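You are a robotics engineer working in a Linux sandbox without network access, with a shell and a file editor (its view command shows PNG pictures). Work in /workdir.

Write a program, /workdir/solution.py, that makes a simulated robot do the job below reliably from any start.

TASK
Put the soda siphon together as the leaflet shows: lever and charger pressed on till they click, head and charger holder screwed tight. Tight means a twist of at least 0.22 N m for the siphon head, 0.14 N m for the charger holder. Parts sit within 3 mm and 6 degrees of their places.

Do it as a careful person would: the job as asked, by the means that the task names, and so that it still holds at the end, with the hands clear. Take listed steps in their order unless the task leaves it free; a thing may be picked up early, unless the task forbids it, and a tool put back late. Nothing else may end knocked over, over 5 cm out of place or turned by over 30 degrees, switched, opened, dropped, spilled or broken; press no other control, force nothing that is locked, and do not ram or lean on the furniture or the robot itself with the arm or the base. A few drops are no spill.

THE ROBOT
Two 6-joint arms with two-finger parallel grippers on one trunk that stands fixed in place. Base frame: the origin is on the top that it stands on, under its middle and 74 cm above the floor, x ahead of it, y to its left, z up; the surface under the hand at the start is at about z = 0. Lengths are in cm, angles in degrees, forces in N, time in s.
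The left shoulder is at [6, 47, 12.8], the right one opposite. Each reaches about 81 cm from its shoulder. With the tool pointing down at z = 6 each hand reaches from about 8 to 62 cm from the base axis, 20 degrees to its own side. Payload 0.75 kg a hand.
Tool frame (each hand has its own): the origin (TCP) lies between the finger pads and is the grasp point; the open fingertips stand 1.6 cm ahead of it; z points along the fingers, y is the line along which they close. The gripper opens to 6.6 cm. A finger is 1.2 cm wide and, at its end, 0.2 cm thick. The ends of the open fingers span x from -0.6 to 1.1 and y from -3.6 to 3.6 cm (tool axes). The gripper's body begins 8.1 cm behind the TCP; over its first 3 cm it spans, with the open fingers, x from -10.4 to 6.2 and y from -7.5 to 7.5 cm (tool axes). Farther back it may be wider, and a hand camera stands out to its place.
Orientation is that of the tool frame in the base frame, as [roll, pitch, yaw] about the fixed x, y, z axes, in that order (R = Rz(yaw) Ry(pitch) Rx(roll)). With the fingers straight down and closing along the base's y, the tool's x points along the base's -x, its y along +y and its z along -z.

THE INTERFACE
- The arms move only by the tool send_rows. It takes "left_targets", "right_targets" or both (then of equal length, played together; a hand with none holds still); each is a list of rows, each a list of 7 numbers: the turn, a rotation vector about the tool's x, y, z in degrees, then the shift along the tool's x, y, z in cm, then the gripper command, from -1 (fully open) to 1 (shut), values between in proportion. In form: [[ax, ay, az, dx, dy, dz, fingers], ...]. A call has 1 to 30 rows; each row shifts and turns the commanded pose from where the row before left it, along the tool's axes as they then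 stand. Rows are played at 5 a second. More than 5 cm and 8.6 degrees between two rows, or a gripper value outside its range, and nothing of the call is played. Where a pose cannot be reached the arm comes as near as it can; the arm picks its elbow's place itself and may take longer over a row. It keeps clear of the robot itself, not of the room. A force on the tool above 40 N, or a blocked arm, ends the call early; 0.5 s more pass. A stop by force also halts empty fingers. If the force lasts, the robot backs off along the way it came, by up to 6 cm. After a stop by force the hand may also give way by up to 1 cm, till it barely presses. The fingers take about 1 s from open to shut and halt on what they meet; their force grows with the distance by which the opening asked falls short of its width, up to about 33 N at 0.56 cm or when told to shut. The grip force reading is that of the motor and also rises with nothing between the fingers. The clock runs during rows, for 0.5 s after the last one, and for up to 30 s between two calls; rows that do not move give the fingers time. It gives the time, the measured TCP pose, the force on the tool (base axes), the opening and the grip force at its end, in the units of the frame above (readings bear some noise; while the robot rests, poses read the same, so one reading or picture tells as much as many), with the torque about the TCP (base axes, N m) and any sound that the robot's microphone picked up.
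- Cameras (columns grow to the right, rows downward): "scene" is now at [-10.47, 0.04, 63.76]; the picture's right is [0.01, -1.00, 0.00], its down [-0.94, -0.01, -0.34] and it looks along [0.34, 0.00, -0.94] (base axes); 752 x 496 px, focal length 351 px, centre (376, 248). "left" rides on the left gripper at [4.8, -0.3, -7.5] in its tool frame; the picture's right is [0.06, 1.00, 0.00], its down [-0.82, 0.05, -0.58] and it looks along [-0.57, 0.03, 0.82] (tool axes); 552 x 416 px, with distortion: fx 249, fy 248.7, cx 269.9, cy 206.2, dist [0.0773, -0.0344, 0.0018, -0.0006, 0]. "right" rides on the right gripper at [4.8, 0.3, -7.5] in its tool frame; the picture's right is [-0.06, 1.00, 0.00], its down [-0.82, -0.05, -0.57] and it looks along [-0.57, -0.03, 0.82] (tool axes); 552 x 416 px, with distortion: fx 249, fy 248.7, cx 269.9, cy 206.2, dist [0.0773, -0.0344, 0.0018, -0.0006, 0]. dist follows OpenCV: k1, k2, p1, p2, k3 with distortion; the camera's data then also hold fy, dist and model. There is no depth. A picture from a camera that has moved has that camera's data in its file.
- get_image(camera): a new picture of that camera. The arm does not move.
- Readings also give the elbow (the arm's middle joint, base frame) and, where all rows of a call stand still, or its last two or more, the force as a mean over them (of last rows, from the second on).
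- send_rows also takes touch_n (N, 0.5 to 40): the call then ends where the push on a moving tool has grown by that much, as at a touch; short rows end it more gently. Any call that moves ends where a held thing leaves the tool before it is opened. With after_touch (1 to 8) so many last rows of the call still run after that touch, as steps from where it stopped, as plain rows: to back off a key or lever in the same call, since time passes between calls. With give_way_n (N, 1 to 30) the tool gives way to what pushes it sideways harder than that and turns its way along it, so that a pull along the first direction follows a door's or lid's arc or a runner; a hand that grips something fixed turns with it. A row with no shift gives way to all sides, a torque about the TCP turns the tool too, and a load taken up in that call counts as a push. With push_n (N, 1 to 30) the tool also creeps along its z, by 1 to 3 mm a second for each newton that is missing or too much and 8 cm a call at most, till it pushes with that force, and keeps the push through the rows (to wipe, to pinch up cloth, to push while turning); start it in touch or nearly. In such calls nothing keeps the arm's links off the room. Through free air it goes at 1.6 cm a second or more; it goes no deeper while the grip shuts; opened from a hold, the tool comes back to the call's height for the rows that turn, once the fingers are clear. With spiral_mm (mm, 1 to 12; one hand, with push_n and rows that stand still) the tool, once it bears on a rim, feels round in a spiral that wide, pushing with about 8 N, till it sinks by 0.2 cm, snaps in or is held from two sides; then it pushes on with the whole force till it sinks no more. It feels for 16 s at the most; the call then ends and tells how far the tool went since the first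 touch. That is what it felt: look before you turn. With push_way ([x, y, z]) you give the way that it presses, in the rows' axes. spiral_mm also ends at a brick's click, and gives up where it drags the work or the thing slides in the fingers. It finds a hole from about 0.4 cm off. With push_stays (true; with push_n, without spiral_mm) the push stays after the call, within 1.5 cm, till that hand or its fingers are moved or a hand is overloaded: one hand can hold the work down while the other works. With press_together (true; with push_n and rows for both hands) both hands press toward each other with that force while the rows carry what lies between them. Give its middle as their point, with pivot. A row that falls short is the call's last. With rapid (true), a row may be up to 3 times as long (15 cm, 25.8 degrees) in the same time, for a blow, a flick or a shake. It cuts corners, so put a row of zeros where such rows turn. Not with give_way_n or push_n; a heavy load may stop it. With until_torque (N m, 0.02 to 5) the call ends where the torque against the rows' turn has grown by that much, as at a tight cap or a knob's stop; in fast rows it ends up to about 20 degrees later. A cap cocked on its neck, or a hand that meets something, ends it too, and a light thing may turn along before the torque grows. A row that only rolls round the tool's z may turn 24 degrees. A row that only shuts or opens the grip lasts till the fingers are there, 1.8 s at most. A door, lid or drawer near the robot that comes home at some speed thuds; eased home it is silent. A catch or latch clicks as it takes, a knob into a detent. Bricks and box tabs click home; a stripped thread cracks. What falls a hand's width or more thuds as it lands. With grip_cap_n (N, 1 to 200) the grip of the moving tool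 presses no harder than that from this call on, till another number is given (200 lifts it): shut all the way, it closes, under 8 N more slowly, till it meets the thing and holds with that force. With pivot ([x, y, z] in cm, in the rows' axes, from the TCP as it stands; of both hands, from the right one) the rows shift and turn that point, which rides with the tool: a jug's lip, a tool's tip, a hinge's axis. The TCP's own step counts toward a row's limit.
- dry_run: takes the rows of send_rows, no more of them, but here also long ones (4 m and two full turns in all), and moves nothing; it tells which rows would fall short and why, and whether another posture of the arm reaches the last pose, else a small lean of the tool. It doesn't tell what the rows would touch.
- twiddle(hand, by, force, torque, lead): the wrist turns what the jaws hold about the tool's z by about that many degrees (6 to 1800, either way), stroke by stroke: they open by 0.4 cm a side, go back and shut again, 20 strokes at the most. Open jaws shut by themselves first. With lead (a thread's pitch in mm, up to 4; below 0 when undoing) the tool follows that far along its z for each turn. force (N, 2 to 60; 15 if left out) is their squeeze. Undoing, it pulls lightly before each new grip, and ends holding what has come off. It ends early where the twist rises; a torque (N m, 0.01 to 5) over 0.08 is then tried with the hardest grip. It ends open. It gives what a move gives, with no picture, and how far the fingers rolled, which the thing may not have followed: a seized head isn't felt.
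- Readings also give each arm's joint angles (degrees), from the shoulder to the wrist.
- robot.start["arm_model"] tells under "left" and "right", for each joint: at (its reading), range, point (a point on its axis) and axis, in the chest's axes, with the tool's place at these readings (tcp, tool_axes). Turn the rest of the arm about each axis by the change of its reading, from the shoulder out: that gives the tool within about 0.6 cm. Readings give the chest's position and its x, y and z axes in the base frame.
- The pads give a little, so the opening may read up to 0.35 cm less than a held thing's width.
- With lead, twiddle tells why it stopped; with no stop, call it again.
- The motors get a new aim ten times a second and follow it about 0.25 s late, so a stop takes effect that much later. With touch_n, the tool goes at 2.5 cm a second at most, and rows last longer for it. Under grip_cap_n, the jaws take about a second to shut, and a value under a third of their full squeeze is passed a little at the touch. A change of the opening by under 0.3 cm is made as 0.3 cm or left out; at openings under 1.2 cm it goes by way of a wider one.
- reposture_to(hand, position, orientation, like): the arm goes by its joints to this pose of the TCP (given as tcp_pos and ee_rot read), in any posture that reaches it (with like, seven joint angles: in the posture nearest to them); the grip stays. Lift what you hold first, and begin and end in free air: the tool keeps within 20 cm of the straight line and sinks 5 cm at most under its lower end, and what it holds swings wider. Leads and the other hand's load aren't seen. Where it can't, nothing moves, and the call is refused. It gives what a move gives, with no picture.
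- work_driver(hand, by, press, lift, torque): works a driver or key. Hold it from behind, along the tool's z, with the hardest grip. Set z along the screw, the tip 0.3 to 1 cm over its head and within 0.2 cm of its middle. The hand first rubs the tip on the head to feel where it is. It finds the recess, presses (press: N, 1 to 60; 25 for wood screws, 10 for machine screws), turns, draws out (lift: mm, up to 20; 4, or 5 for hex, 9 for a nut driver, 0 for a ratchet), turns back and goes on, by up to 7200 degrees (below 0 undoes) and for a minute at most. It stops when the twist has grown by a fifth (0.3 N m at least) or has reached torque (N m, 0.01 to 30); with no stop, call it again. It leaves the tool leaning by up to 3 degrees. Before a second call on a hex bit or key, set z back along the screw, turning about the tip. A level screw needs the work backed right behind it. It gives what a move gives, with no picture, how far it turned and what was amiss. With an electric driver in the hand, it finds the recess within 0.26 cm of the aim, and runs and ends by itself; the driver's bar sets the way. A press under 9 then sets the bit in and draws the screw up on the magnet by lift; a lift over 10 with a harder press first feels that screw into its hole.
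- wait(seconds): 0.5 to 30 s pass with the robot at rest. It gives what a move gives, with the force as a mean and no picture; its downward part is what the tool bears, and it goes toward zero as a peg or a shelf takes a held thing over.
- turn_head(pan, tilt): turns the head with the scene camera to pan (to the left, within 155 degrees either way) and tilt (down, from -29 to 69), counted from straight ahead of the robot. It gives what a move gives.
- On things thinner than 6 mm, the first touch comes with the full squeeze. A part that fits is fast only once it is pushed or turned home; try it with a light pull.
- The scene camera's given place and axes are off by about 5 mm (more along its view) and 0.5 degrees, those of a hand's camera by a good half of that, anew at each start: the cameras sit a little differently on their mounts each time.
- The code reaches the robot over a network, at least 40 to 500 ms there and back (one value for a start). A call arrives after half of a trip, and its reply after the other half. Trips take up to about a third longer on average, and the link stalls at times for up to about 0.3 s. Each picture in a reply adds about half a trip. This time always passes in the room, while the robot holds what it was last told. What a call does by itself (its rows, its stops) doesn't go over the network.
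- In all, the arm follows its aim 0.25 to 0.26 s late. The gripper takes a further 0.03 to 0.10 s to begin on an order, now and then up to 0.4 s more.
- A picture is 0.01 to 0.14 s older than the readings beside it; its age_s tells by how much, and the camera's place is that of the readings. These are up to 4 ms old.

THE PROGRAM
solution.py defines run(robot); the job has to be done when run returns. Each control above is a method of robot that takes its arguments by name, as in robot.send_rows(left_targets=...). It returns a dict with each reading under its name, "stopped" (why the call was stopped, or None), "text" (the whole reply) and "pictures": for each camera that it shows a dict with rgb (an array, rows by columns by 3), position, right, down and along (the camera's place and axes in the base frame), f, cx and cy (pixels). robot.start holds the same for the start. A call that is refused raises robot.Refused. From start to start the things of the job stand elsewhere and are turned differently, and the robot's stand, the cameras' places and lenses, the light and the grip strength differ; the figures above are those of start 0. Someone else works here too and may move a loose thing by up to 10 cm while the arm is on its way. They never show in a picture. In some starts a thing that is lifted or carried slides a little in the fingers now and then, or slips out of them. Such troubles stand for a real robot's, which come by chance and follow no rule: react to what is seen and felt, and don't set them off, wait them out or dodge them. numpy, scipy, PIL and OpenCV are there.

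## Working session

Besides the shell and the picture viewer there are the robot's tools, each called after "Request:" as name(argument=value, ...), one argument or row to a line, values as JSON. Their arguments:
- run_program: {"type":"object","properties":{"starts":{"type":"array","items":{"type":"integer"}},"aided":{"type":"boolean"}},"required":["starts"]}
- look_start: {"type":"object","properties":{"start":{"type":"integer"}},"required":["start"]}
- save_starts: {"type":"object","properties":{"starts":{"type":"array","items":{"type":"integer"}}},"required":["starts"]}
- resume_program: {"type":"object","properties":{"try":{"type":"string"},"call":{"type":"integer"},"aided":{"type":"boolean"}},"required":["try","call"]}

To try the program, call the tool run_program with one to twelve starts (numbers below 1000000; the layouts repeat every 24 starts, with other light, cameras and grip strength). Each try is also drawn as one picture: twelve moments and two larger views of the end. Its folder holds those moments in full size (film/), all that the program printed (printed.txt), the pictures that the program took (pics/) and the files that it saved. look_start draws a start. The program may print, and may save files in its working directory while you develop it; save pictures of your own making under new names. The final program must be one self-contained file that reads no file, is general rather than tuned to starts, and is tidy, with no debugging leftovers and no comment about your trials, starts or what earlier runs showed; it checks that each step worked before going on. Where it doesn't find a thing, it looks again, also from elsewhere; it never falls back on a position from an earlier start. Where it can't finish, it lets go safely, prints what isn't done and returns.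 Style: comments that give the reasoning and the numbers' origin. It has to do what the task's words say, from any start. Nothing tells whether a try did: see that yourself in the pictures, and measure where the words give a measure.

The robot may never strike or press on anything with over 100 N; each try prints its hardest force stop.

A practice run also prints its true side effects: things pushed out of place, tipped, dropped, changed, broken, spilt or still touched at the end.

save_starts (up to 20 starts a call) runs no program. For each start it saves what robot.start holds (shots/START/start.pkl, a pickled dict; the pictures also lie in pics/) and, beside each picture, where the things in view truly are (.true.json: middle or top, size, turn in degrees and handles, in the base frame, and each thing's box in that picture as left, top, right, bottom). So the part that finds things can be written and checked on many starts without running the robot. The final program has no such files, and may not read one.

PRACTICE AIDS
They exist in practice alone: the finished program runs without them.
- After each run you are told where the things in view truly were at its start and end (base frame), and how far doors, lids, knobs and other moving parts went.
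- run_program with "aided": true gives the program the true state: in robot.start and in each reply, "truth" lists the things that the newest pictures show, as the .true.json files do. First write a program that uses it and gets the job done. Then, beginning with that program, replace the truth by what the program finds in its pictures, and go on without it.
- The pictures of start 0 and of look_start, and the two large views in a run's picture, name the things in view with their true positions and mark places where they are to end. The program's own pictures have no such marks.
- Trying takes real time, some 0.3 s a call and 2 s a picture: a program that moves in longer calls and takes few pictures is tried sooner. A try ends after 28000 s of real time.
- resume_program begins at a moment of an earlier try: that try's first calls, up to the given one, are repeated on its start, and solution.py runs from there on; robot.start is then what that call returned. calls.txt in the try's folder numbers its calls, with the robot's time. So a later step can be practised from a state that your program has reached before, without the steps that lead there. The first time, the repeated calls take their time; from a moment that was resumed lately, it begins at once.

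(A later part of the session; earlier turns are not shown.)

```bash
cd /workdir && cat src/i_grasp.py src/n_job.py src/m_fasten.py
```

```text
# ---------------------------------------------------------------- steps and grasps

# The leaflet's steps in their order: the part that each one goes on, and its seat in that part's frame. Then, as
# heights above the seat: where the two first meet, where the part is let go, and the most at which it counts as put on.
Step = namedtuple("Step", "base seat entry rest most")
STEPS = {
    "neck tube": Step("bottle", (0, 0, 10.8), 4.6, 0.65, 1.1),
    "dip tube": Step("neck tube", (0, 0, -8.95), 13.75, 0.15, 0.55),
    "gasket": Step("dip tube", (0, 0, 13.95), 1.35, 0.2, 0.75),
    "head": Step("gasket", (0, 0, -1.6), 2.4, 0.72, 1.05),
    "lever": Step("head", (0, 0, 4.63), 0.87, 0.15, 0.5),
    "charger": Step("head", (SOCKET, 0, 3.6), 1.25, 0.6, 0.95),
    "holder": Step("charger", (0, 0, 0.25), 6.25, 0.7, 1.4),
}
ORDER = ["table", "block", "bottle", *STEPS]

# Where the pads take each part and along which line they close (in its frame; None: any line across its axis), how
# far the tips reach past that point, the lowest they may go, the width there, and the squeeze (N). The tubes and the
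# gasket are light and may give, so they are held gently. The head is held a little away from socket and spout.
Grip = namedtuple("Grip", "point across depth floor width force")
GRIPS = {
    "bottle": Grip((0, 0, 14.5), None, 0.7, 13.6, 2.95, 200),
    "neck tube": Grip((0, 0, 4.7), None, 0.5, 0, 2.8, 12),
    "dip tube": Grip((0, 0, 14.7), None, 0.8, 13.95, 0.96, 20),
    "gasket": Grip((0, 0, 0.45), None, 0.5, 0, 2.68, 8),
    "head": Grip((-0.14, 0.14, 2.2), unit(X + Y), 0.4, 0, 4.1, 200),
    "lever": Grip((0, 0, 0.8), X, 0.8, 0, 1.57, 200),
    "charger": Grip((0, 0, 3.5), None, 0.8, 0, 1.76, 200),
    "holder": Grip((0, 0, 4.6), None, 0.9, 0, 2.68, 200),
}
# To bring a part out of a tight spot, it may also be taken by its stem, its handle or an end.
SPARE = {
    "head": [Grip((0, 0, 5.1), across, 0.4, 4.6, 0.8, 200) for across in (X, Y)],
    "lever": [Grip((0, y, 1.79 - 0.29 * y), X, 0.5, 0, 1.38, 200) for y in (2.3, 3.8)],
    "charger": [GRIPS["charger"]._replace(point=(0, 0, z)) for z in (2.6, 5.4)],
    "holder": [GRIPS["holder"]._replace(point=(0, 0, z)) for z in (1.5, 5.8)],
}
SLACK = 1.2   # the fingers come to a part this much wider than it is; it is found to within 0.2
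BACK = 5.5    # from this far back along the fingers, the hand camera has a good view of what is to be taken


def holds(arm, width):
    """Whether the fingers are shut on something of this width; the pads give a little."""
    return abs(arm.width - width + 0.12) < 0.4


def spins(T, step=15):
    return T[..., None, :, :] @ pose(R=spin(Z, np.arange(0.0, 360, step)))


def seat_of(name, things):
    return things[STEPS[name].base] @ pose(STEPS[name].seat)


def on_seat(name, things):
    """Where the part may go, and from how high it comes down. Only the lever has a right way round."""
    return spins(seat_of(name, things), 360 if name == "lever" else 15), STEPS[name].entry + 2.5


def laid_out(name, spots, step=15):
    """The part's poses at these spots of the table, turned all ways."""
    return spins(pose(spots), step) @ RESTS[name][0]


def grasps(name, T, grip, askew=(0,), phase=0):
    """Tool poses that take the part at T, at all tilts, and a cost for each. The fingers close level and square to the
    part, or off both by the angles in askew. Each phase gives angles between those of the others."""
    across = np.cross(Z, T[:3, 2]) if grip.across is None else T[:3, :3] @ grip.across
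    ways = np.arange(0.382 * phase % 1 * 15, 360, 15) if norm(across) < 0.7 else heading(across) + np.array([90, -90])
    tilts = np.arange(0.618 * phase % 1 * 7.5 - 60, 61, 7.5)
    azimuth, tilt, skew, slant = np.reshape(np.meshgrid(ways, tilts, askew, askew), (4, -1))
    point, floor = apply(T, np.array(grip.point)), T[2, 3] + grip.floor if T[2, 2] > 0.7 else 0
    dip = 0.5 * abs(np.sin(np.radians(tilt))) + (grip.width + SLACK) / 2 * abs(np.sin(np.radians(slant)))
    depth = np.minimum(grip.depth, (point[2] - floor - 0.13 - dip) / np.cos(np.radians(tilt)))   # for the lowest corner
    tools = pose(point, spin(Z, azimuth + skew) @ spin(X, slant) @ aimed(0, tilt))
    tools = tools @ pose((depth - TIP)[:, None] * Z - PAD_X * X)
    keep = depth > 0.08
    if grip is GRIPS["head"]:   # the hand may lean away from socket and spout, but not over them
        keep &= (tools[:, :3, 2] @ T[:3, :3] @ (Y - X) < 0.01) & (skew == 0) & (slant == 0)
    return tools[keep], ((tilt / 30) ** 2 + (abs(skew) + abs(slant)) / 15)[keep]


def liking(name, loads):
    """For putting a part on: a cost for the tool's lean against its axis (positive: camera underneath). Charger and
    holder lie, so they are taken crosswise, with the camera above once they are upright."""
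    lean = np.degrees(np.arctan2(-loads[:, 0, 2], -loads[:, 2, 2]))
    cost = (wrap(lean + 70 * (name in ("charger", "holder"))) / 25) ** 2
    if name in ("neck tube", "dip tube", "charger", "holder"):
        cost += 6 * (abs(lean + 33) < 18)   # the camera would look along the part, and not see its end
    return cost + 6 * (name == "dip tube") * (abs(lean - 3) > 9)   # its end would be behind its flange or out of the picture


def squared(grip, load):
    """The part's pose in the tool's frame once the pads have centred and squared it. A round part's turn about its own
    axis is all one, so its y is taken along the fingers' closing."""
    if grip.across is None:
        load = load @ turn((heading(load[1, :3]) - 90) * Z)
    across, point = load[:3, :3] @ (Y if grip.across is None else grip.across), apply(load, np.array(grip.point))
    return pose(point * (1, 0, 1), rot(np.degrees(np.cross(across, Y)) * np.sign(across[1]))) @ pose(-point) @ load


def postures(arm, ways, things, least=0.25, **options):
    """For each way (a few tool poses on a straight line): the joint angles at its start and a cost, which is
    infinite unless all of it is in reach and free. Cheap means: much room, and the joints far from their ends."""
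    starts, costs = np.zeros((len(ways), 6)), np.full(len(ways), np.inf)
    for bend in (1, -1):
        q = arm.joints(ways, bend)
        k = np.nonzero(in_range(q).all(1) & (np.ptp(q, axis=1).max(1) < 60))[0]
        if len(k):
            q = q[k]
            batches = np.array_split(q.reshape(-1, 6), len(k) // 50 + 1)
            room = np.concatenate([arm.clearance(batch, things, **options) for batch in batches]).reshape(len(k), -1).min(1)
            strain = (2 * ramp(q[..., 2], 58, 28) + 2 * ramp(abs(q[..., 4]), 45, 18) + ramp(q[..., 4], 105, 120)
                      + abs(q[..., 3]) / 150 + ramp(abs(q[..., 5]), 120, 170))
            snagged = 4 * ramp(norm(q[:, -1:] - arm.snags, axis=2), 30, 5).sum(1)
            cost = 1 / np.clip(room, 0.05, 3) + strain.max(1) + 0.5 * (bend < 0) + snagged
            better = (room > least) & (cost < costs[k])
            starts[k[better]], costs[k[better]] = q[better, 0], cost[better]
    return starts, costs


def from_behind(tools, back=BACK):
    return tools[:, None] @ pose(np.outer((-back, -back / 2, 0), Z))


def from_above(tools, high, low=0.0):
    return pose(np.outer((high, (high + low) / 2, low), Z)) @ tools[:, None]


def without(things, *names):
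    return {name: T for name, T in things.items() if name not in names}


def best_apart(points, merit, count, apart):
    """The best of the points, no two of them closer than apart."""
    chosen = []
    for point in points[np.argsort(-merit)]:
        if len(chosen) < count and all(norm(point - other) > apart for other in chosen):
            chosen.append(point)
    return chosen


# ---------------------------------------------------------------- the job

ATTEMPTS = 7   # at one step


class Job(Fastener):
    def steps_left(self):
        self.listen()
        for name in STEPS:
            if name not in self.fitted:
                yield self.place, name
            if name in TOPS and name not in self.fast:
                yield self.screw if TOPS[name].twist else self.press, name

    def recover(self, keep):
        """Get clear after a setback. A part that is still in the fingers may be kept for the next attempt."""
        for arm in self.arms:
            if arm is self.steadying:
                continue
            if arm.load:
                arm.grip(0)
                if not holds(arm, arm.grasp.width):
                    self.missing[arm.load[0]], arm.load = arm.tool @ arm.load[1], None
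            if arm.clearance(arm.q[None], self.things)[0] < 1.4:
                if arm.load:
                    self.get_clear(arm, Z, 2)
                else:
                    arm.push(0 * Z, rows=4, hold=0)
                    arm.grip(min(arm.width + 1.2, OPEN) if arm.opening < arm.width - 0.3 else arm.opening, grip_cap_n=200)
                    self.get_clear(arm, -arm.tool[:3, 2], 5)
            if arm.load and (not keep or arm.load[0] == "bottle"):
                self.set_down(arm)
            # Where a tall thing has gone is not known, so the way is over the top of it.
            self.park(arm, floor=TALLEST * any(name in self.missing for name in ("bottle", "block", "dip tube")))

    def assemble(self):
        """Always do the first step that is still open; what has failed is thus tried again."""
        trouble, fewest = False, np.inf
        while True:
            left = len(list(self.steps_left()))
            self.attempts, fewest = (self.attempts + 1) * (left >= fewest), min(left, fewest)
            if self.attempts >= ATTEMPTS:
                return
            try:
                if trouble:
                    self.recover(keep=self.attempts % 2 == 1)
                trouble = False
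                if not left:
                    self.let_go()
                self.review()
                steps = list(self.steps_left())
                if not steps:
                    return self.let_go()
                save(self, f"{left}_{self.attempts}")
                note("STEP", steps[0][0].__name__, steps[0][1], self.arms[0].reply["time"])
                steps[0][0](steps[0][1])
            except (Setback, self.robot.Refused) as setback:
                print("Setback:", setback)
                note("SETBACK", setback)
                trouble = True

    def finish(self):
        """Leave the hands empty and clear, and tell what is not done."""
        for action in (lambda: self.recover(keep=False), self.let_go):
            try:
                action()
            except (Setback, self.robot.Refused) as setback:
                print("Setback:", setback)
        left = [f"{action.__name__} the {name}" for action, name in self.steps_left()]
        print("Not done: " + ", ".join(left) if left else "The siphon is put together.")


def run(robot):
    job = Job(robot)
    try:
        job.survey()
        job.assemble()
    except (Setback, robot.Refused) as setback:
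        print("Setback:", setback)
    job.finish()


# ---------------------------------------------------------------- making the parts fast

# How each part is met from straight above: the fingertips' height over its seat, the opening, and the turns of the hand
# that are allowed (on the head the fingers have to miss socket and spout). Last, the twist (N m, as read) to which it is
# screwed. The reading includes about 0.1 of the wrist's friction, so both end at about twice what is asked.
Top = namedtuple("Top", "height opening azimuths twist")
TOPS = {
    "head": Top(1.7, 5.3, np.array([135, -45]), 0.56),
    "lever": Top(1.64, 0, np.arange(0, 360, 15), None),
    "charger": Top(4.3, 3.4, np.arange(0, 360, 15), None),
    "holder": Top(4.6, 4.2, np.arange(0, 360, 15), 0.36),
}
BITE = 0.2   # N m; a thread that runs free reads up to 0.14
ROLL = np.eye(6)[5]


class Fastener(Placer):
    def tops(self, name):
        """The tool's poses on the part from straight above. For screwing, the wrist's axis is the part's."""
        top, seat = TOPS[name], self.things[name] if name == "head" else seat_of(name, self.things)
        return seat @ pose(top.height * Z, aimed(top.azimuths, 0)) @ pose((0 if top.twist else -PAD_X, 0, -TIP))

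    def reach_down(self, arm, name, margin=2.0):
        """Bring the hand down onto the part and, unless it is shut, take hold. Tell how far it can turn clockwise."""
        top, tools, loose = TOPS[name], self.tops(name), self.around("bottle", self.things)
        starts, costs = postures(arm, from_above(tools, 4), loose, opening=top.opening)
        turns, room = np.arange(0.0, 345, 5), np.zeros(len(tools))
        for k in np.nonzero(costs < np.inf)[0] if top.twist else ():
            q = arm.joints(tools[k], np.sign(starts[k, 4])) - SIDE[arm.hand] * turns[:, None] * ROLL
            room[k] = 5 * np.argmin(in_range(q) & (arm.clearance(q, loose, opening=top.opening) > 0.5)) - 5
        # For a press, the camera should look across the line from the head's axis to the socket, to see both.
        k = (costs + (-room if top.twist else abs(np.cos(np.radians(top.azimuths))))).argmin()
        note("reach down", name, arm.hand, costs[k], room[k], starts[k])
        if costs[k] == np.inf:
            self.let_go()
            raise Setback(f"the {name} cannot be reached from above")
        arm.opening = top.opening
        arm.travel(starts[k], self.things, margin=margin)
        self.confirm("bottle", [self.look(arm)], 0.3)
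        short = arm.approach(self.tops(name)[k], -Z, 0.9)
        note("short", short, arm.tool[:3, 3], self.things["head"][:3, 3])
        if short > 0.6:
            self.missing["bottle"] = self.things["bottle"]
            raise Setback(f"the fingers met something on their way to the {name}")
        if top.opening:
            arm.grip(0, grip_cap_n=200)
            note("grip", name, arm.width, arm.reply[arm.hand + "_grasp_force"])
            if not holds(arm, GRIPS[name].width):
                self.lose(name)
                raise Setback(f"the fingers do not find the {name} on its seat")
        return room[k]

    def leave(self, arm, name):
        """Ease off, open, and rise."""
        arm.push(0 * Z, rows=4, hold=0)
        arm.grip(TOPS[name].opening)
        arm.slide(pose(4 * Z) @ arm.tool)

    def stroke(self, arm, name, room, twists):
        """Turn the held part clockwise by up to room: briskly while it runs free, in small steps once it bites. twists
        collects the readings. Pads that slip roll off the part in the end, so a dozen steps under load end the stroke."""
        way, start, loaded = -SIDE[arm.hand], arm.q[5], 0
        arm.push(-3 * Z, hold=0)
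        while (rest := room - way * (arm.aim[5] - start)) > 1.5 and loaded < 12 and twists[-1] < TOPS[name].twist:
            if max(twists[-6:]) > BITE:
                arm.play([arm.aim + 1.5 * way * ROLL])
            else:   # the head's twist grows by 0.07 N m a degree, and a stop comes 0.25 s late: 4 degrees a row at most
                count = int(min(rest, 108) / 4) + 1
                arm.play(arm.aim + np.outer(np.arange(1, count + 1) / count, min(rest, 108) * way * ROLL), until_torque=0.15)
            twists.append(max(arm.reply[arm.hand + "_torque"][2], 1.01 * BITE if arm.reply["stopped"] else 0))
            loaded += twists[-1] > BITE
            note("   twist", arm.q[5], twists[-1], arm.other.reply[arm.other.hand + "_torque"][2], arm.tool[:3, 3], arm.width)

    def screw(self, name):
        arm, twists, goal = self.steady(), [0.0], TOPS[name].twist
        for count in range(14):   # the head takes about seven strokes, the holder four
            room = self.reach_down(arm, name, 0.5 if count else 2)
            start = arm.tool
            self.stroke(arm, name, room, twists)
            self.things[name] = self.things[name] @ turn(gap(start, arm.tool)[5] * Z)
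            # A weak grip may slip short of the goal. Three quarters of it are still more than is asked.
            if twists[-1] >= goal or sum(np.greater(twists, BITE)) > 30 and sorted(twists)[-3] > 0.75 * goal:
                self.fast.add(name)
            self.leave(arm, name)
            if name in self.fast:
                return self.park(arm)
        raise Setback(f"the {name} does not come tight")

    def listen(self):
        """A snap tells that the newest push fit has gone home, a pop that one has come off again."""
        for sound in self.sounds * ("head" in self.fast):
            if sound == "snap":
                self.fast.add("charger" if "lever" in self.fast else "lever")
            else:
                self.fast.discard("charger" if "charger" in self.fast and "holder" not in self.fitted else "lever")
            for name in self.fast.intersection(self.fitted, ("lever", "charger")):
                self.things[name] = seat_of(name, self.things)
        self.sounds.clear()

    def press(self, name):
        """Press straight down, harder and harder, until it snaps. The lever is pressed with the shut fingertips: fingers
        that open from it would pull it off again."""
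        arm = self.steady()
        self.reach_down(arm, name)
        start = arm.tool[2, 3]
        for force in range(6, 48, 2 + self.attempts):
            arm.push(-force * Z)
            note("   push", force, arm.bearing(-Z), arm.reply[arm.hand + "_force"], arm.tool[:3, 3], self.sounds)
            self.listen()
            if name in self.fast:
                break
            if arm.tool[2, 3] < start - 1.3:
                self.lose(name)
                raise Setback(f"the {name} is not on its seat")
        arm.push(-2 * Z, rows=5)
        self.leave(arm, name)
        self.listen()
        if name not in self.fast:
            raise Setback(f"the {name} has not clicked")
        self.park(arm)
```

```bash
cd /workdir && cat src/j_cell.py src/h_calib.py; cat tools/lg.sh; tools/lg.sh 041_start59 0 150 all | cut -c1-220 | head -150
```

```text
# ---------------------------------------------------------------- the workplace

# Where the left hand looks from at the start (the right one mirrors it): x, y, z, azimuth, tilt, roll. The poses turn
# every joint, for the calibration, and their pictures cover the table on that side.
SURVEY = ((17, 9, 23, 60, 0, 0), (-6, 24, 23, 0, 0, 0), (8, 24, 25, -15, 35, 0), (12, 28, 24, 0, 0, 0),
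          (19, 9, 23, -40, 0, 0), (15, 15, 24, -110, 30, -60), (-6, 20, 23, -90, 0, 0), (9, 20, 24, -135, 0, 0),
          (0, 24, 25, -110, 40, 120), (16, 13, 26, -60, 45, 180), (22, 30, 24, 175, 0, 0), (22, 26, 24, -90, 0, 0))
TALLEST = 16.5   # of the loose parts: the dip tube in its block
SURE = 0.3       # a part counts as seen when this share of its outline lies on edges; the right pose gives 0.5 to 0.9


class Cell:
    """The two arms, the cameras, and what is known of the things on the table."""

    def __init__(self, robot):
        self.robot, self.sounds = robot, []
        self.arms = left, right = Arm(robot, "left", self.sounds), Arm(robot, "right", self.sounds)
        left.other, right.other = right, left
        self.things, self.wood, self.head_error = {}, {}, np.zeros(6)
        self.fitted, self.fast = [], set()   # the parts that are on the bottle, and those of them made fast
        self.missing = {}                    # things to look for, each with its last pose if it has one
        self.steadying = None                # the arm that holds the bottle still
        self.arranged, self.attempts = False, 0

    def free_arms(self):
        return [arm for arm in self.arms if not arm.load and arm is not self.steadying]

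    def look(self, arm=None):
        """A new view from this arm's camera, or from the head's."""
        camera = arm.hand if arm else "scene"
        view = View(self.robot.get_image(camera=camera)["pictures"][camera], self.arms, arm)
        view.wood = self.wood.get(camera)
        view.camera = view.camera if arm else nudge(view.given, self.head_error)
        return view

    def park(self, arm, **options):
        side = SIDE[arm.hand]
        q = arm.joints(pose((27, 44 * side, 29), aimed(-20 * side, 0)), 1)
        if abs(q - arm.q).max() > 5:
            arm.travel(q, self.things, **options)

    def get_clear(self, arm, way, far):
        """Straight along way by about far, or as much as brings the hand and what it holds into the clear."""
        lengths = np.arange(1.0, 17)
        q = arm.joints(pose(lengths[:, None] * way) @ arm.tool)
        room = np.where(((q > LOW) & (q < HIGH)).all(1), arm.clearance(np.nan_to_num(q), self.things), -99).clip(max=1.4)
        open_ = np.logical_and.accumulate(room > np.maximum.accumulate(room) - 0.5)   # not past anything else
        arm.slide(pose(lengths[(room - 0.05 * abs(lengths - far))[open_].argmax()] * way) @ arm.tool, pace=0.9)

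    def let_go(self):
        """Free the hand that holds the bottle still."""
        arm, self.steadying = self.steadying, None
        if arm:
            arm.grip(OPEN)
            self.get_clear(arm, -arm.tool[:3, 2], 6)
            self.park(arm)

    def tour(self, arm):
        side, views, arm.opening = SIDE[arm.hand], [], OPEN
        for x, y, z, azimuth, tilt, roll in SURVEY:
            q = arm.joints(pose((x, side * y, z), aimed(side * azimuth, tilt, side * roll)), 1)
            if in_range(q) and arm.clearance(q[None], self.things, floor=TALLEST)[0] > 2:
                arm.travel(q, self.things, floor=TALLEST)
                views.append(self.look(arm))
        self.park(arm, floor=TALLEST)
        return views

    def survey(self):
        """Look the table over with all three cameras, calibrate them, and find the things."""
        self.robot.turn_head(pan=0, tilt=69)
        scene = self.look()
        scene.wood = self.wood["scene"] = np.median(scene.table_colours(), 0)
        self.things["leaflet"], share = find_leaflet(scene)
        self.park(self.arms[1], floor=TALLEST)
        views = []
        for arm in self.arms:
            own = self.tour(arm)
            self.wood[arm.hand] = np.median(np.concatenate([view.table_colours() for view in own]), 0)
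            for view in own:
                view.wood = self.wood[arm.hand]
            arm.true_mount = true_mount(own)
            views += own
        views.append(self.look())
        calibration = Calibration(self.arms, views)
        for name in MARKS:
            self.relocate(name, views)
        calibration.ground(self.things)
        self.head_error = calibration.head
        self.things["leaflet"], share = find_leaflet(views[-1])
        for name in MARKS:
            if not (name in self.things and self.sighted(name, views) or self.relocate(name, views)):
                self.missing[name] = self.things.pop(name, None)
        # The table is where there is wood, or where a thing stands on it.
        stood = distance([s for thing in without(self.things, "leaflet").items() for s in placed(*thing)], GRID + Z) < 2
        self.table = cv2.blur(np.maximum(ramp(agreement(views, "wood", 0), 0.1, 0.4), stood), (17, 17)) > 0.8

    def mark(self, name):
        """The part by which a thing is recognised: the bottle's neck is hidden by whatever has been put on it."""
        return (["bottle"] + self.fitted)[:5][-1] if name == "bottle" else name

    def update(self, name, T):
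        """Take note of a part's pose. The bottle and the parts on it move as one."""
        siphon = ["bottle"] + self.fitted
        if name in siphon and name in self.things:
            old = self.things[name]
            step = pose(T[:3, 3] * (1, 1, 0), rot(gap(old, T)[5] * Z)) @ pose(-old[:3, 3] * (1, 1, 0))
            self.things.update({part: step @ self.things[part] for part in siphon})
        self.things[name] = T
        for part in self.fitted:
            self.things.setdefault(part, seat_of(part, self.things))

    def sighted(self, name, views, shift=0.4):
        """Whether the thing is seen about where it is thought to be; if so, its pose is made more exact."""
        part = self.mark(name)
        T, share = on_table(part, self.things[part], views, self.things, shift)
        note("sighted", part, share, gap(self.things[part], T))
        show(views[-1], part, T, list(without(self.things, part).items()), len(views) < 5)
        if share > SURE:
            self.update(part, T)
        return share > SURE

    def confirm(self, name, views, shift=0.4):
        if not self.sighted(name, views, shift):
            self.missing[name] = self.things[name]
            raise Setback(f"the {name} is not where it was")

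    def seated(self, name, last, views):
        """Whether the part, last known at that pose, is seen to rest on its seat; if so, it counts as put on."""
        step, seat = STEPS[name], seat_of(name, self.things)
        seat = pose(seat[:3, 3], rot(heading(last[:3, 0]) * Z)) if name == "head" else seat
        T, share = fit(SHAPES[name], pose(0.6 * step.rest * Z) @ seat, nearest(name, seat, views),
                       (0.12, 0.12, 0.25, 2, 2, 0.01 if name in ROUND else 5), list(without(self.things, name).items()))
        off = gap(seat, T)
        note("seated", name, share, off)
        show(views[-1], name, T, list(without(self.things, name).items()))
        if share > SURE and off[2] < step.most and norm(off[3:5]) < 10:
            self.things[name] = nudge(seat, off * (0, 0, 1, 0, 0, 1))
            self.fitted.append(name)
        return name in self.fitted

    def lose(self, name):
        self.fitted.remove(name)
        self.missing[name] = self.things[name]

    def relocate(self, name, views):
        """Search the whole of these views for a thing on the table. Look-alikes reach a share of 0.3."""
        T, share = find(name, views, self.things)
        note("find", name, share, T is not None and T[:3, 3], T is not None and T[:3, 2])
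        if share > 0.4:
            self.update(name, T)
        return share > 0.4

    def turned(self, head, views):
        """The head's pose at the turn that fits best. Its dome is round and fits at any, so all have to be tried."""
        others = without(self.things, *list(STEPS)[3:])
        fits = [on_table("head", head @ turn(yaw * Z), views, others, 0.2) for yaw in range(0, 360, 15)]
        note("turned", np.array([share for T, share in fits]))
        return fits[np.argmax([share + 0.05 * (k == 0) for k, (T, share) in enumerate(fits)])][0]

    def retrace(self, views):
        """Search these views for the bottle's flank. Half of that mirrors the table, so half the share will do."""
        loose, old = without(self.things, "bottle", *self.fitted, *self.missing), self.things["bottle"]
        for T in search("bottle", RESTS["bottle"][0], views, loose)[:2]:
            T, share = on_table("flank", T, views, loose, 0.8)
            note("retrace", share, gap(old, T)[:3])
            if share > SURE / 2:
                self.update("bottle", nudge(old, gap(old, T) * (1, 1, 0, 0, 0, 0)))
                self.arranged &= norm(gap(old, T)[:2]) < 1
                if "head" in self.fitted:
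                    self.update("head", self.turned(self.things["head"], views))
                return True
        return False

    def by_seat(self, name):
        """Whether this missing part is the next to go on, and was last known close to its seat."""
        last, due = self.missing[name], [name] == list(STEPS)[len(self.fitted):][:1]
        return due and last is not None and "bottle" in self.things and norm((last - self.things["bottle"])[:2, 3]) < 7

    def recognise(self, name, views):
        """Whether the missing thing is somewhere in these views."""
        top = self.mark(name)
        if top != name:
            if not self.retrace(views):
                return False
            if not self.sighted(name, views) and top not in self.fast and len(self.missing) == 1:
                self.lose(top)   # the bottle is there, but not what was put on it last
            return True
        if self.by_seat(name) and self.retrace(views):   # it may be on its seat after all, and the bottle have shifted
            last = pose(seat_of(name, self.things)[:3, 3] + 0.5 * Z, rot(heading(self.missing[name][:3, 0]) * Z))
            if self.seated(name, self.turned(last, views) if name == "head" else last, views):
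                return True
        return self.relocate(name, views)

    def look_round(self, spot):
        """Views of this spot from three sides."""
        arm = min(self.free_arms(), key=lambda arm: norm(spot - shoulder(arm.hand)))
        views, arm.opening = [], OPEN
        azimuth, tilt, far = np.mgrid[0:360:20, 0:41:20, 23:33:9].reshape(3, -1)
        tools = pose(spot, aimed(azimuth, tilt)) @ pose(2.5 * X - far[:, None] * Z)
        starts, costs = postures(arm, tools[:, None], self.things, 2, floor=TALLEST)
        for third in np.split(np.arange(len(tools)), 3):
            k = third[(costs + tilt / 20 + far / 10)[third].argmin()]
            if costs[k] < np.inf:
                arm.travel(starts[k], self.things, floor=TALLEST)
                views.append(self.look(arm))
        self.park(arm, floor=TALLEST)
        return views

    def seek(self, name):
        """Look for a thing: first round its last place, then over the whole table."""
        last, views = self.missing[name], []
        for everywhere in (False, True):
            if everywhere or not self.free_arms():
                self.let_go()
            if everywhere:
                views += [view for arm in self.free_arms() for view in self.tour(arm)]
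            elif last is not None:
                views += self.look_round(last[:3, 3] * (1, 1, 0) + 8 * Z * (name == "bottle" or self.by_seat(name)))
            views.append(self.look())
            if self.recognise(name, views):
                del self.missing[name]
                self.arranged &= name != "bottle"
                return
        raise Setback(f"the {name} is nowhere to be seen")

    def review(self):
        """See from the head's camera whether all things are still in their places, and look for those that are not."""
        view = self.look()
        for name in without(self.things, "leaflet", *self.fitted, *["bottle"] * bool(self.steadying)):
            part = self.mark(name)
            T, others = self.things[part], list(without(self.things, part).items())
            if view.outline(SHAPES[part], T, others)[3].sum() > 35:
                share = fit(SHAPES[part], T, [view], (0.25, 0.25, 0.1, 0.01, 0.01, 2), others)[1]
                note("   review", part, share)
                if share < 0.4 * SURE:
                    self.missing[name] = self.things[name]
        for name in MARKS:
            if name in self.missing:
                self.seek(name)

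    def free_spots(self, name):
        """Spots of the table where the part would stand free, and how much room it would have there."""
        spots = GRID[::2, ::2][self.table[::2, ::2]]
        others = without(self.things, name, *self.fitted)
        room = distance(STAND + [s for thing in others.items() for s in placed(*thing)], spots + 0.7 * Z)
        room -= norm(apply(RESTS[name][0], HULL[name])[:, :2], axis=1).max()
        return spots[room > 1.5], room[room > 1.5]


# ---------------------------------------------------------------- calibration

def features(view):
    """Corner-like spots of the picture, away from the fingers: their rays and their (root) SIFT descriptions."""
    grey = cv2.cvtColor(view.rgb, cv2.COLOR_RGB2GRAY)
    spots, looks = cv2.SIFT_create(2000, contrastThreshold=0.012, enable_precise_upscale=True).detectAndCompute(grey, None)
    rays = view.bearings(np.array([spot.pt for spot in spots]))
    keep = np.ones(len(rays), bool)
    if view.arm:
        local = inv(view.tool) @ view.camera
        keep = ~view.fingers.hides(local[:3, 3], apply(local, 40 * rays))
    return rays[keep], np.sqrt(looks / (looks.sum(1, keepdims=True) + 1e-6))[keep]


def fingertip(side):
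    """The last 2.5 cm of an open finger, as measured by its outline in the hand cameras' pictures."""
    rings = [np.c_[oblong(wide, thick) + (0.36, side * (OPEN + thick) / 2), [z] * 4]
             for wide, thick, z in ((1.88, 1.5, -0.88), (0.98, 0.18, 1.62), (0, 0, 1.62))]
    return np.array(rings), "black"


def true_mount(views):
    """Where the camera of these views sits on its hand. The fingers stay put in its pictures while all else changes,
    so the median picture shows them against a plain ground."""
    view = copy.copy(views[0])
    view.rgb, view.maps, view.arm = np.median([view.rgb for view in views], 0).astype(np.uint8), {}, None
    T, share = fit(Shape(fingertip(1), fingertip(-1), grain=0.1), view.tool, [view], (0.3, 0.3, 0.3, 0.01, 0.01, 0.3),
                   frame=view.tool @ TIPS)
    note("mount", share, gap(TIPS, inv(view.tool) @ T @ TIPS))
    return inv(T if share > 0.5 else view.tool) @ view.camera


class Calibration:
    """Finds the errors of both arms and of the head's camera from the pictures alone. The two rays to one spot in
    two pictures must meet, and the parts must stand on the table. x holds the errors, then the parts' steps."""

    def __init__(self, arms, views):
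        self.arms, self.views, self.outlines = arms, views, []
        found, pairs = [features(view) for view in views], []
        for i, (rays, looks) in enumerate(found):
            for j, (rays2, looks2) in enumerate(found[:i]):
                if norm(views[i].eye - views[j].eye) > 4:
                    alike = looks @ looks2.T
                    k, best = np.arange(len(alike)), alike.argmax(1)
                    mutual, first = alike.argmax(0)[best] == k, alike[k, best]
                    alike[k, best] = 0
                    good = mutual & (1 - first < 0.6 * (1 - alike.max(1)))
                    pairs.append((np.full(good.sum(), i), np.full(good.sum(), j), rays[good], rays2[best[good]]))
        self.pairs = list(map(np.concatenate, zip(*pairs)))
        self.stiffness = np.r_[SPREAD, SPREAD, [0.6] * 6, [2, 2, 9] * len(MARKS)] ** -2.0
        self.x = 0 * self.stiffness
        self.solve((30, 20, 10, 5, 3, 2, 1, 0.7, 0.5, 0.5, 0.5))

    def place(self, x):
        """Put the cameras where x has them."""
        self.arms[0].errors, self.arms[1].errors, self.head = x[:24], x[24:48], x[48:54]
        for arm in self.arms:
            own = [view for view in self.views if view.arm is arm]
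            for view, camera in zip(own, arm.camera(np.array([view.q for view in own]))):
                view.camera = camera
        for view in self.views:
            view.camera = view.camera if view.arm else nudge(view.given, self.head)

    def misses(self, x):
        """In pixels: of the pairs of rays, then of the parts' edges."""
        self.place(x)
        cameras, (i, j, a, b) = np.array([view.camera for view in self.views]), self.pairs
        u, w = np.einsum("nij,nj->ni", cameras[i, :3, :3], a), np.einsum("nij,nj->ni", cameras[j, :3, :3], b)
        base = cameras[i, :3, 3] - cameras[j, :3, 3]
        across = np.cross(base, u)
        out = [250 * (across * w).sum(1) / np.hypot(norm(across, axis=1), norm(np.cross(base, w), axis=1))]
        for view, k, points, pivot, pixels, normals in self.outlines:
            dx, dy, yaw = x[54:].reshape(-1, 3)[k]
            moved = points + (dx, dy, 0) + np.radians(yaw) * np.cross(Z, points - pivot)
            out.append(((view.project(moved) - pixels) * normals).sum(1))
        return np.concatenate(out)

    def solve(self, widths):
        for pixels in widths:  # false matches drop out as this shrinks
            miss = self.misses(self.x)
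            J = np.array([(self.misses(self.x + 1e-4 * d) - miss) / 1e-4 for d in np.eye(len(self.x))]).T
            weight = 0.3 / (pixels * (1 + (miss / pixels / 1.5) ** 2)) ** 2
            self.x = self.x - np.linalg.solve(J.T @ (J * weight[:, None]) + np.diag(self.stiffness),
                                              J.T @ (weight * miss) + self.stiffness * self.x)
        self.place(self.x)
        for view in self.views:
            if view.arm:
                view.locate()

    def ground(self, things):
        """Add the outlines of these parts; each is first slid to where it fits best in its own picture."""
        self.outlines, self.x[54:] = [], 0
        shifts = np.mgrid[-8:9, -8:9].reshape(2, -1).T
        for k, name in enumerate(MARKS):
            for view in self.views if name in things else ():
                points, pixels, normals, length, paints = view.outline(
                    SHAPES[name], things[name], [thing for thing in things.items() if thing[0] != name])
                if length.sum() > 40:
                    pixels = pixels + shifts[(length @ view.contrast(pixels[:, None] + shifts, normals, paints)).argmax()]
                    off, sure = view.edges(pixels, normals, paints, 1.5)
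                    keep = np.nonzero(sure > 0.6)[0]
                    if len(keep) > 0.45 * len(sure):
                        keep = keep[::len(keep) // 16 + 1]
                        drop = RESTS[name][0][2, 3] - things[name][2, 3]
                        self.outlines.append((view, k, points[keep] + drop * Z, things[name][:3, 3],
                                              (pixels + off[:, None] * normals)[keep], normals[keep]))
        self.solve((6, 3, 1.5, 0.8, 0.5, 0.5))
#!/bin/bash
# lg.sh run first last [all]
f=/workdir/runs/$1/log.txt
if [ -n "$4" ]; then p="^$"; else p="   creep\|   twist\|   review\|SAVE\|TEXT"; fi
grep -v "^      \[" $f | awk -v a=${2:-0} -v b=${3:-99999} '$1>=a && $1<=b' | grep -v "$p" | sed 's/  */ /g; s/\[ /[/g; s/ \]/]/g; s/\b0\.\([0-9]\)/.\1/g' | cut -c1-170
 54 find bottle .65 [21.71 2.91 -.13] [0. 0. 1.]
 54 find block .79 [15.72 18.12 -.23] [0. 0. 1.]
 54 find dip tube .62 [15.83 18.05 .34] [0. 0. 1.]
 54 find head .88 [21.31 -18. -.31] [-0. -0. 1.]
 54 find holder .82 [12.93 -8.78 1.06] [1. -.03 -0.]
 54 find charger .72 [3.32 23.4 .77] [1. .04 -0.]
 54 find lever .85 [28.94 -9.27 -.35] [0. -0. 1.]
 54 find neck tube .87 [28.68 30.17 -.28] [-0. 0. 1.]
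 54 find gasket .92 [26.59 13.9 -.28] [0. -0. 1.]
 54 sighted bottle .67 [.02 -.07 .23 -.01 -0. -0.]
 54 sighted block .85 [.03 -.06 .22 -0. 0. -.02]
 54 sighted dip tube .70 [-.02 -.04 .16 -0. 0. -0.]
 54 sighted head .88 [.05 .01 .3 0. -0. .01]
 54 sighted holder .81 [.06 -.02 .26 0. 0. .27]
 54 sighted charger .72 [.03 -.04 .18 -0. 0. .02]
 54 sighted lever .86 [.06 .01 .27 0. -0. .05]
 54 sighted neck tube .87 [.02 -.04 .24 -0. -0. -0.]
 54 sighted gasket .93 [.07 -.06 .19 0. 0. -0.]
 55 review bottle .58
 55 review block .85
 55 review dip tube .72
 55 review head .82
 55 review holder .77
 55 review charger .77
 55 review lever .80
 55 review neck tube .79
 55 review gasket .67
 55 SAVE 11_0
 55 STEP place neck tube 111.20
 55 outlook 
 55 move bottle 26.88 [3.6 13.2 0.]
 55 take bottle .80 left [68.21 21.54 63.38 7.16 94.93 -93.83] [0. -0. -1.] (0, 0, 14.5)
 58 sighted bottle .60 [.04 .05 .17 -0. 0. 0.]
 60 sighted bottle .50 [.02 .02 -.02 -0. 0. -0.]
 60 sighted bottle .54 [-.02 -.01 -.01 -0. 0. 0.]
 62 creep [-.01 -.04 -.86] .19 [.01 .26 .14] -3.91
 63 creep [-.01 .01 -.76] .27 [.21 .31 .16] -1.40
 64 creep [.05 -.07 -.39] .06 [.05 .28 .23] -.66
 65 creep [.03 .03 -.35] .19 [.39 .38 .24] -.89
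 66 creep [.03 .03 -.15] .16 [.47 .41 .22] -.67
 67 creep [.07 -.03 .05] .03 [.3 .35 .25] -.87
 68 grip bottle 2.97 32.40
 71 in hand bottle .49 .49 .51 [.02 .15 -0. -.29 -.13 .01] [-.02 .13 -0. -.48 -.09 .02]
 73 creep [.01 -.09 -.52] .00 [-.32 -.12 .14] -2.13
 74 creep [.01 .01 -.24] .00 [-.21 -.16 .2] -2.56
 75 creep [.01 .02 -.22] .14 [-.2 -.19 .19] 6.47
 79 sighted bottle .63 [-.03 .29 .27 0. 0. -0.]
 81 take neck tube 2.35 left [34.23 -10.15 123.78 7.32 66.18 -82.89] [0. -0. -1.] (0, 0, 4.7)
 83 sighted neck tube .90 [.02 -.06 -.06 -0. 0. 0.]
 85 sighted neck tube .87 [.01 0. .02 -0. 0. 0.]
 85 sighted neck tube .90 [-0. -0. -.01 -0. 0. 0.]
 87 creep [-.07 .02 -.73] .00 [0. .14 -.19] .85
 88 creep [.02 0. -.48] .00 [-.01 .05 -.06] .94
 89 creep [.07 .02 -.16] .00 [-.03 -.03 -.01] .77
 90 creep [.03 .07 .01] .00 [.02 -.07 .14] .48
 91 grip neck tube 2.58 9.70
 93 in hand neck tube .81 .81 .81 [-.15 .2 -.06 -1.22 -1.21 .01] [0. .01 -.01 -.09 -.07 .03]
 95 in hand neck tube .79 .74 .74 [-0. 0. .01 -.02 .05 0.] [0. .01 0. -.13 .01 .03]
 95 vantages [[2.5, 5.0, -2.5], [.0, -2.5, .0]] [291.98 292.69]
 97 in hand neck tube .80 .77 .77 [-0. 0. -0. -0. -.02 -0.] [-0. .01 -.01 -.1 -.13 .02]
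 99 in hand neck tube .79 .73 .73 [0. -0. -0. -.01 -.03 -0.] [.01 .01 -.01 -.15 -.02 .03]
100 sighted bottle .64 [-.03 -.01 -.08 0. 0. -0.]
103 creep [.03 0. -1.45] .00 [.02 .23 -.07] .08
104 creep [.07 -.05 -1.08] .00 [-.06 .23 -.02] -.05
105 creep [.08 .01 -1.01] .10 [.01 .22 -.01] .82
106 creep [.03 .08 -.77] .02 [.21 .29 .02] 4.50
107 creep [.02 .16 -.63] .05 [.39 .26 .07] 7.56
107 lowered neck tube [0. 0.] 4.03 [.02 .16] [-.39 -.26 -.07]
110 creep [.01 -.05 -1.35] .00 [-.08 .1 -.12] -.06
111 creep [.03 .05 -1.26] .08 [.17 .08 -.09] -.43
112 creep [.02 -.09 -.9] .00 [-.01 .1 -.05] -.17
113 creep [.02 -.04 -.85] .12 [.14 .08 .02] 1.44
114 creep [.02 .03 -.83] .27 [.58 .01 .07] 3.73
115 creep [-.06 .1 -.8] .41 [1.36 .08 .11] 6.42
115 lowered neck tube [0. 0.] 4.20 [-.06 .1] [-1.36 -.08 -.11]
118 creep [.11 .11 -1.36] .00 [.21 .2 -.03] .73
119 creep [.1 -.06 -1.02] .00 [-.1 .24 -.02] .03
120 creep [.1 -.04 -.83] .00 [-.06 .22 -.01] .12
121 creep [-.04 .09 -.72] .06 [.19 -.03 -.06] 6.39
122 creep [-.03 .23 -.53] .04 [.57 .04 .02] 8.84
123 creep [-0. -.11 .02] .00 [-.06 .12 -.01] 6.41
123 lowered neck tube [.02 0.] 3.38 [.02 -.11] [.06 -.12 .01]
124 in hand neck tube .60 .06 .63 [0. -0. 0. .05 .07 -0.] [-.91 -.17 -.76 1.81 -9.48 .35]
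127 creep [-.03 -.02 -1.36] .00 [-.31 .06 .26] -.20
128 creep [-.04 -.08 -1.11] .00 [-.3 .06 .39] -.23
129 creep [-.01 -.03 -.88] .00 [-.15 .02 .5] -.65
130 creep [.01 .01 -.76] .06 [.05 -.03 .41] -.54
131 creep [-0. .06 -.65] .11 [.26 -.01 .5] 2.86
132 creep [-0. .07 -.65] .28 [.68 -.05 .61] 5.10
132 lowered neck tube [.02 0.] 4.05 [.02 .07] [-.68 .05 -.61]
135 creep [-.03 -.03 -1.39] .00 [-0. -.02 .37] .27
136 creep [-.02 .04 -1.19] .00 [.07 -.03 .45] .64
137 creep [-.03 -.02 -.89] .00 [-.02 -.03 .52] .39
138 creep [0. .02 -.65] .00 [.05 -.06 .42] 1.94
139 creep [-.01 .09 -.61] .12 [.23 -.02 .52] 8.20
139 lowered neck tube [-.02 -.04] 4.01 [-.03 .05] [-.23 .02 -.52]
142 creep [-.02 -.02 -1.26] .00 [-.03 .03 .2] -.08
143 creep [.08 -.08 -1.04] .00 [-.04 .04 .35] -.40
144 creep [.03 -.03 -.91] .04 [.12 0. .33] -.55
145 creep [.02 -.02 -.73] .03 [.21 0. .4] -.23
146 creep [.04 .01 -.63] .10 [.41 -.04 .48] 2.42
147 creep [.04 .02 -.63] .27 [.8 -.12 .55] 5.10
147 lowered neck tube [.06 -.04] 4.03 [.1 -.02] [-.8 .12 -.55]
150 creep [-.11 .02 -1.4] .00 [-.04 .08 .23] .29
```

```bash
cd /workdir && for d in runs/041_start*; do echo $d; awk '/ take /{h=$0; sub(/.* (left|right) .*/,"",h); hand=($0~/ left /)?"L":"R"; first=1} / in hand /{ if(first){print "   ",hand,$0; first=0}}' $d/log.txt | sed 's/  */ /g; s/\[ /[/g; s/\b0\.\([0-9]\)/.\1/g; s/in hand //' | cut -d']' -f1; done
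```

```text
runs/041_start16
 R 68 bottle .84 .84 .84 [-.08 -.06 -.03 .19 -.03 -.08
 L 94 neck tube .66 .66 .66 [-.07 .25 -.19 -1.74 -.31 -.01
 L 139 dip tube .33 .38 .39 [-.1 .15 .04 -.25 -.13 .02
 L 178 gasket .88 .88 .89 [-.25 .11 .04 -.05 -.26 0. 
 R 213 head .64 .63 .64 [-.01 -.01 .01 -.09 .31 .34
 L 384 lever .86 .86 .78 [-.09 .08 -.02 .97 .51 -1.38
 L 453 charger .84 .85 .85 [-.09 .11 -.03 -.2 -.16 -.21
 R 524 holder .53 .55 .55 [-0. -.01 -.11 .01 -.54 .06
runs/041_start17
 L 83 neck tube .64 .63 .68 [-.01 -.17 -.07 .66 -.75 -1.41
 R 113 neck tube .74 .75 .73 [-.09 .08 -.12 -.16 -.61 .06
 R 156 dip tube .56 .54 .66 [.03 -.04 -.09 .38 .26 -.2 
 R 193 gasket .90 .91 .92 [-.07 .05 .07 -.08 -.59 .01
 R 228 head .56 .57 .57 [.04 .03 -.04 .34 -.25 -.24
 R 389 lever .87 .87 .88 [-.02 .08 -.01 -.03 1.33 .32
 R 477 charger .65 .65 .67 [.09 .08 -.03 -.01 -.14 -.12
 R 550 holder .21 .21 .28 [-.02 .06 -.06 -.14 -.99 -.19
runs/041_start19
 L 82 neck tube .72 .72 .70 [.09 -.12 -.04 .12 -.26 -.26
 L 112 neck tube .83 .84 .84 [-.16 -.06 -.22 -.5 -.68 -.05
 L 150 dip tube .57 .57 .57 [-.12 -.15 .08 .14 -.38 -.03
 L 187 gasket .87 .87 .88 [-.1 -.1 .08 .18 -.66 0. 
 R 243 head .63 .64 .63 [.05 -.02 -.07 -.67 .3 .16
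 L 408 lever .86 .85 .86 [-.04 -.09 -.02 .1 -.21 .6 
 L 521 charger .84 .84 .84 [-.02 -.11 -.01 -.02 .41 -.12
 R 590 holder .67 .67 .67 [.01 -.05 -.05 -.02 -.22 .02
runs/041_start20
 R 68 bottle .80 .80 .81 [.05 -.07 -.01 .14 -.05 -.08
 L 94 neck tube .86 .86 .85 [.05 -.08 -.1 -.25 -.69 -.01
 L 132 dip tube .86 .86 .51 [.03 -.05 .15 -.15 -.21 .03
 L 183 gasket .87 .87 .85 [-0. -.11 .12 .06 -.18 .02
 L 220 head .60 .60 .61 [.11 -.13 -0. .34 -.21 .05
 R 374 lever .88 .89 .89 [-.03 -.03 -.06 .17 1.75 -.5 
 L 402 lever .84 .84 .86 [.11 -.1 .04 -.13 1.37 -.09
 L 487 charger .83 .82 .86 [-.05 -.09 -.05 .02 .46 -.18
 R 560 holder .59 .58 .60 [.15 -.04 -.09 .1 -.24 .27
runs/041_start22
 L 70 bottle .69 .69 .70 [.04 .11 -.11 -.3 .16 .18
 L 92 neck tube .73 .73 .73 [-.05 .05 -.13 -.16 -.68 .01
 L 133 dip tube .81 .82 .79 [-.01 .06 -.14 -.01 .73 .01
 L 172 gasket .85 .86 .85 [-.09 .06 .01 -.24 .37 -.05
 R 207 head .25 .26 .29 [-0. .03 -.13 .24 .6 -.1 
 L 366 lever .83 .81 .82 [-0. .05 -.04 -.04 .43 -.66
 L 393 lever .81 .83 .83 [.15 .04 -.01 .13 1.46 -.53
 L 481 charger .79 .79 .81 [.24 .02 -.02 -.06 .81 .34
 L 558 holder .38 .39 .37 [.11 .06 .11 -.14 .82 -.32
runs/041_start23
 R 68 bottle .83 .83 .83 [-.05 .05 -.09 .05 -.28 -.01
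 L 90 neck tube .75 .75 .75 [-.04 .16 -.22 -1.16 -.95 -.05
 L 129 dip tube .83 .83 .90 [-.08 .02 -.09 .21 .22 -.03
 L 168 gasket .90 .90 .91 [-.05 .07 .02 -.01 -.39 -0. 
 R 229 head .63 .62 .63 [.04 .04 -.06 -.19 .63 -.13
 R 379 lever .79 .79 .80 [-.06 .02 -.05 -.07 -.18 .13
 R 439 charger .72 .71 .71 [.01 .06 -0. -.03 -.1 .04
 R 501 holder .43 .43 .42 [-.01 .05 -.11 .01 -.08 .09
runs/041_start42
 L 68 neck tube .45 .45 .45 [.06 -.11 -.13 .55 .04 -0. 
 L 108 dip tube .76 .74 .75 [-.06 -.14 -.09 .26 -0. -.03
 L 146 gasket .58 .59 .72 [-.08 -.08 .12 .25 -.7 -.1 
 R 211 head .53 .54 .59 [-.02 -.02 -.04 -.53 1.38 -.53
 L 356 lever .86 .86 .87 [-.1 -.09 -.09 .09 .55 -.56
 R 450 charger .87 .87 .88 [.02 -.07 .08 .07 -.03 -.41
 L 477 charger .84 .84 .83 [.04 -.09 -.06 -.01 .31 .1 
 R 556 holder .46 .47 .47 [-.09 -.02 .05 -.06 .46 -.21
runs/041_start45
 L 69 bottle .81 .81 .81 [-.11 -.11 .02 -.03 -.75 .04
 L 91 neck tube .71 .72 .75 [.04 -.26 -.1 1.58 -.49 -.01
 L 133 dip tube .62 .60 .53 [.02 -.07 -.12 -.19 .89 -.02
 L 172 gasket .86 .86 .86 [.1 -.13 .03 .09 .59 -.01
 R 208 head .46 .47 .45 [.15 -0. -.05 .03 .44 .06
 R 362 lever .71 .70 .70 [.01 .03 -.06 -.09 -.19 -.96
 L 390 lever .80 .80 .86 [.19 -.12 -0. -.07 1.39 -.23
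 L 481 charger .72 .70 .73 [.02 -.11 .01 .12 .13 -.28
 L 508 charger .84 .84 .83 [.11 -.1 -.02 .03 -.27 -.29
 L 584 holder .27 .27 .31 [-0. -.23 -.04 .36 -.48 .93
runs/041_start59
 L 71 bottle .49 .49 .51 [.02 .15 -0. -.29 -.13 .01
 L 93 neck tube .81 .81 .81 [-.15 .2 -.06 -1.22 -1.21 .01
 L 253 dip tube .75 .75 .76 [.1 .04 -.1 .18 .53 -.02
 L 307 gasket .87 .88 .89 [-.01 .1 .13 -.12 -.45 .01
 L 344 head .52 .52 .51 [.07 .09 -.09 -.22 .72 -.99
 L 511 lever .82 .83 .88 [-.18 .07 .01 .02 1.02 -.02
 L 595 charger .73 .71 .73 [.04 .1 .01 -.08 -.03 -.13
 R 662 holder .21 .21 .22 [-.14 -.1 -.15 .2 -.54 1.04
runs/041_start61
 L 68 neck tube .83 .84 .84 [0. -.21 -.06 1.13 -.28 .03
 L 109 dip tube .87 .87 .87 [.13 .02 -.04 -.48 .57 .06
 L 146 gasket .84 .84 .87 [.11 -.11 .14 .2 -.52 0. 
 R 180 head .44 .44 .49 [.01 -.01 -.04 .29 .14 .68
 L 362 lever .88 .87 .82 [.05 -.12 .06 .3 .31 .73
 L 433 charger .70 .70 .72 [.15 -.13 .03 .11 .47 .02
 R 504 holder .38 .38 .39 [-.02 .01 -.06 -.04 -.11 0. 
```

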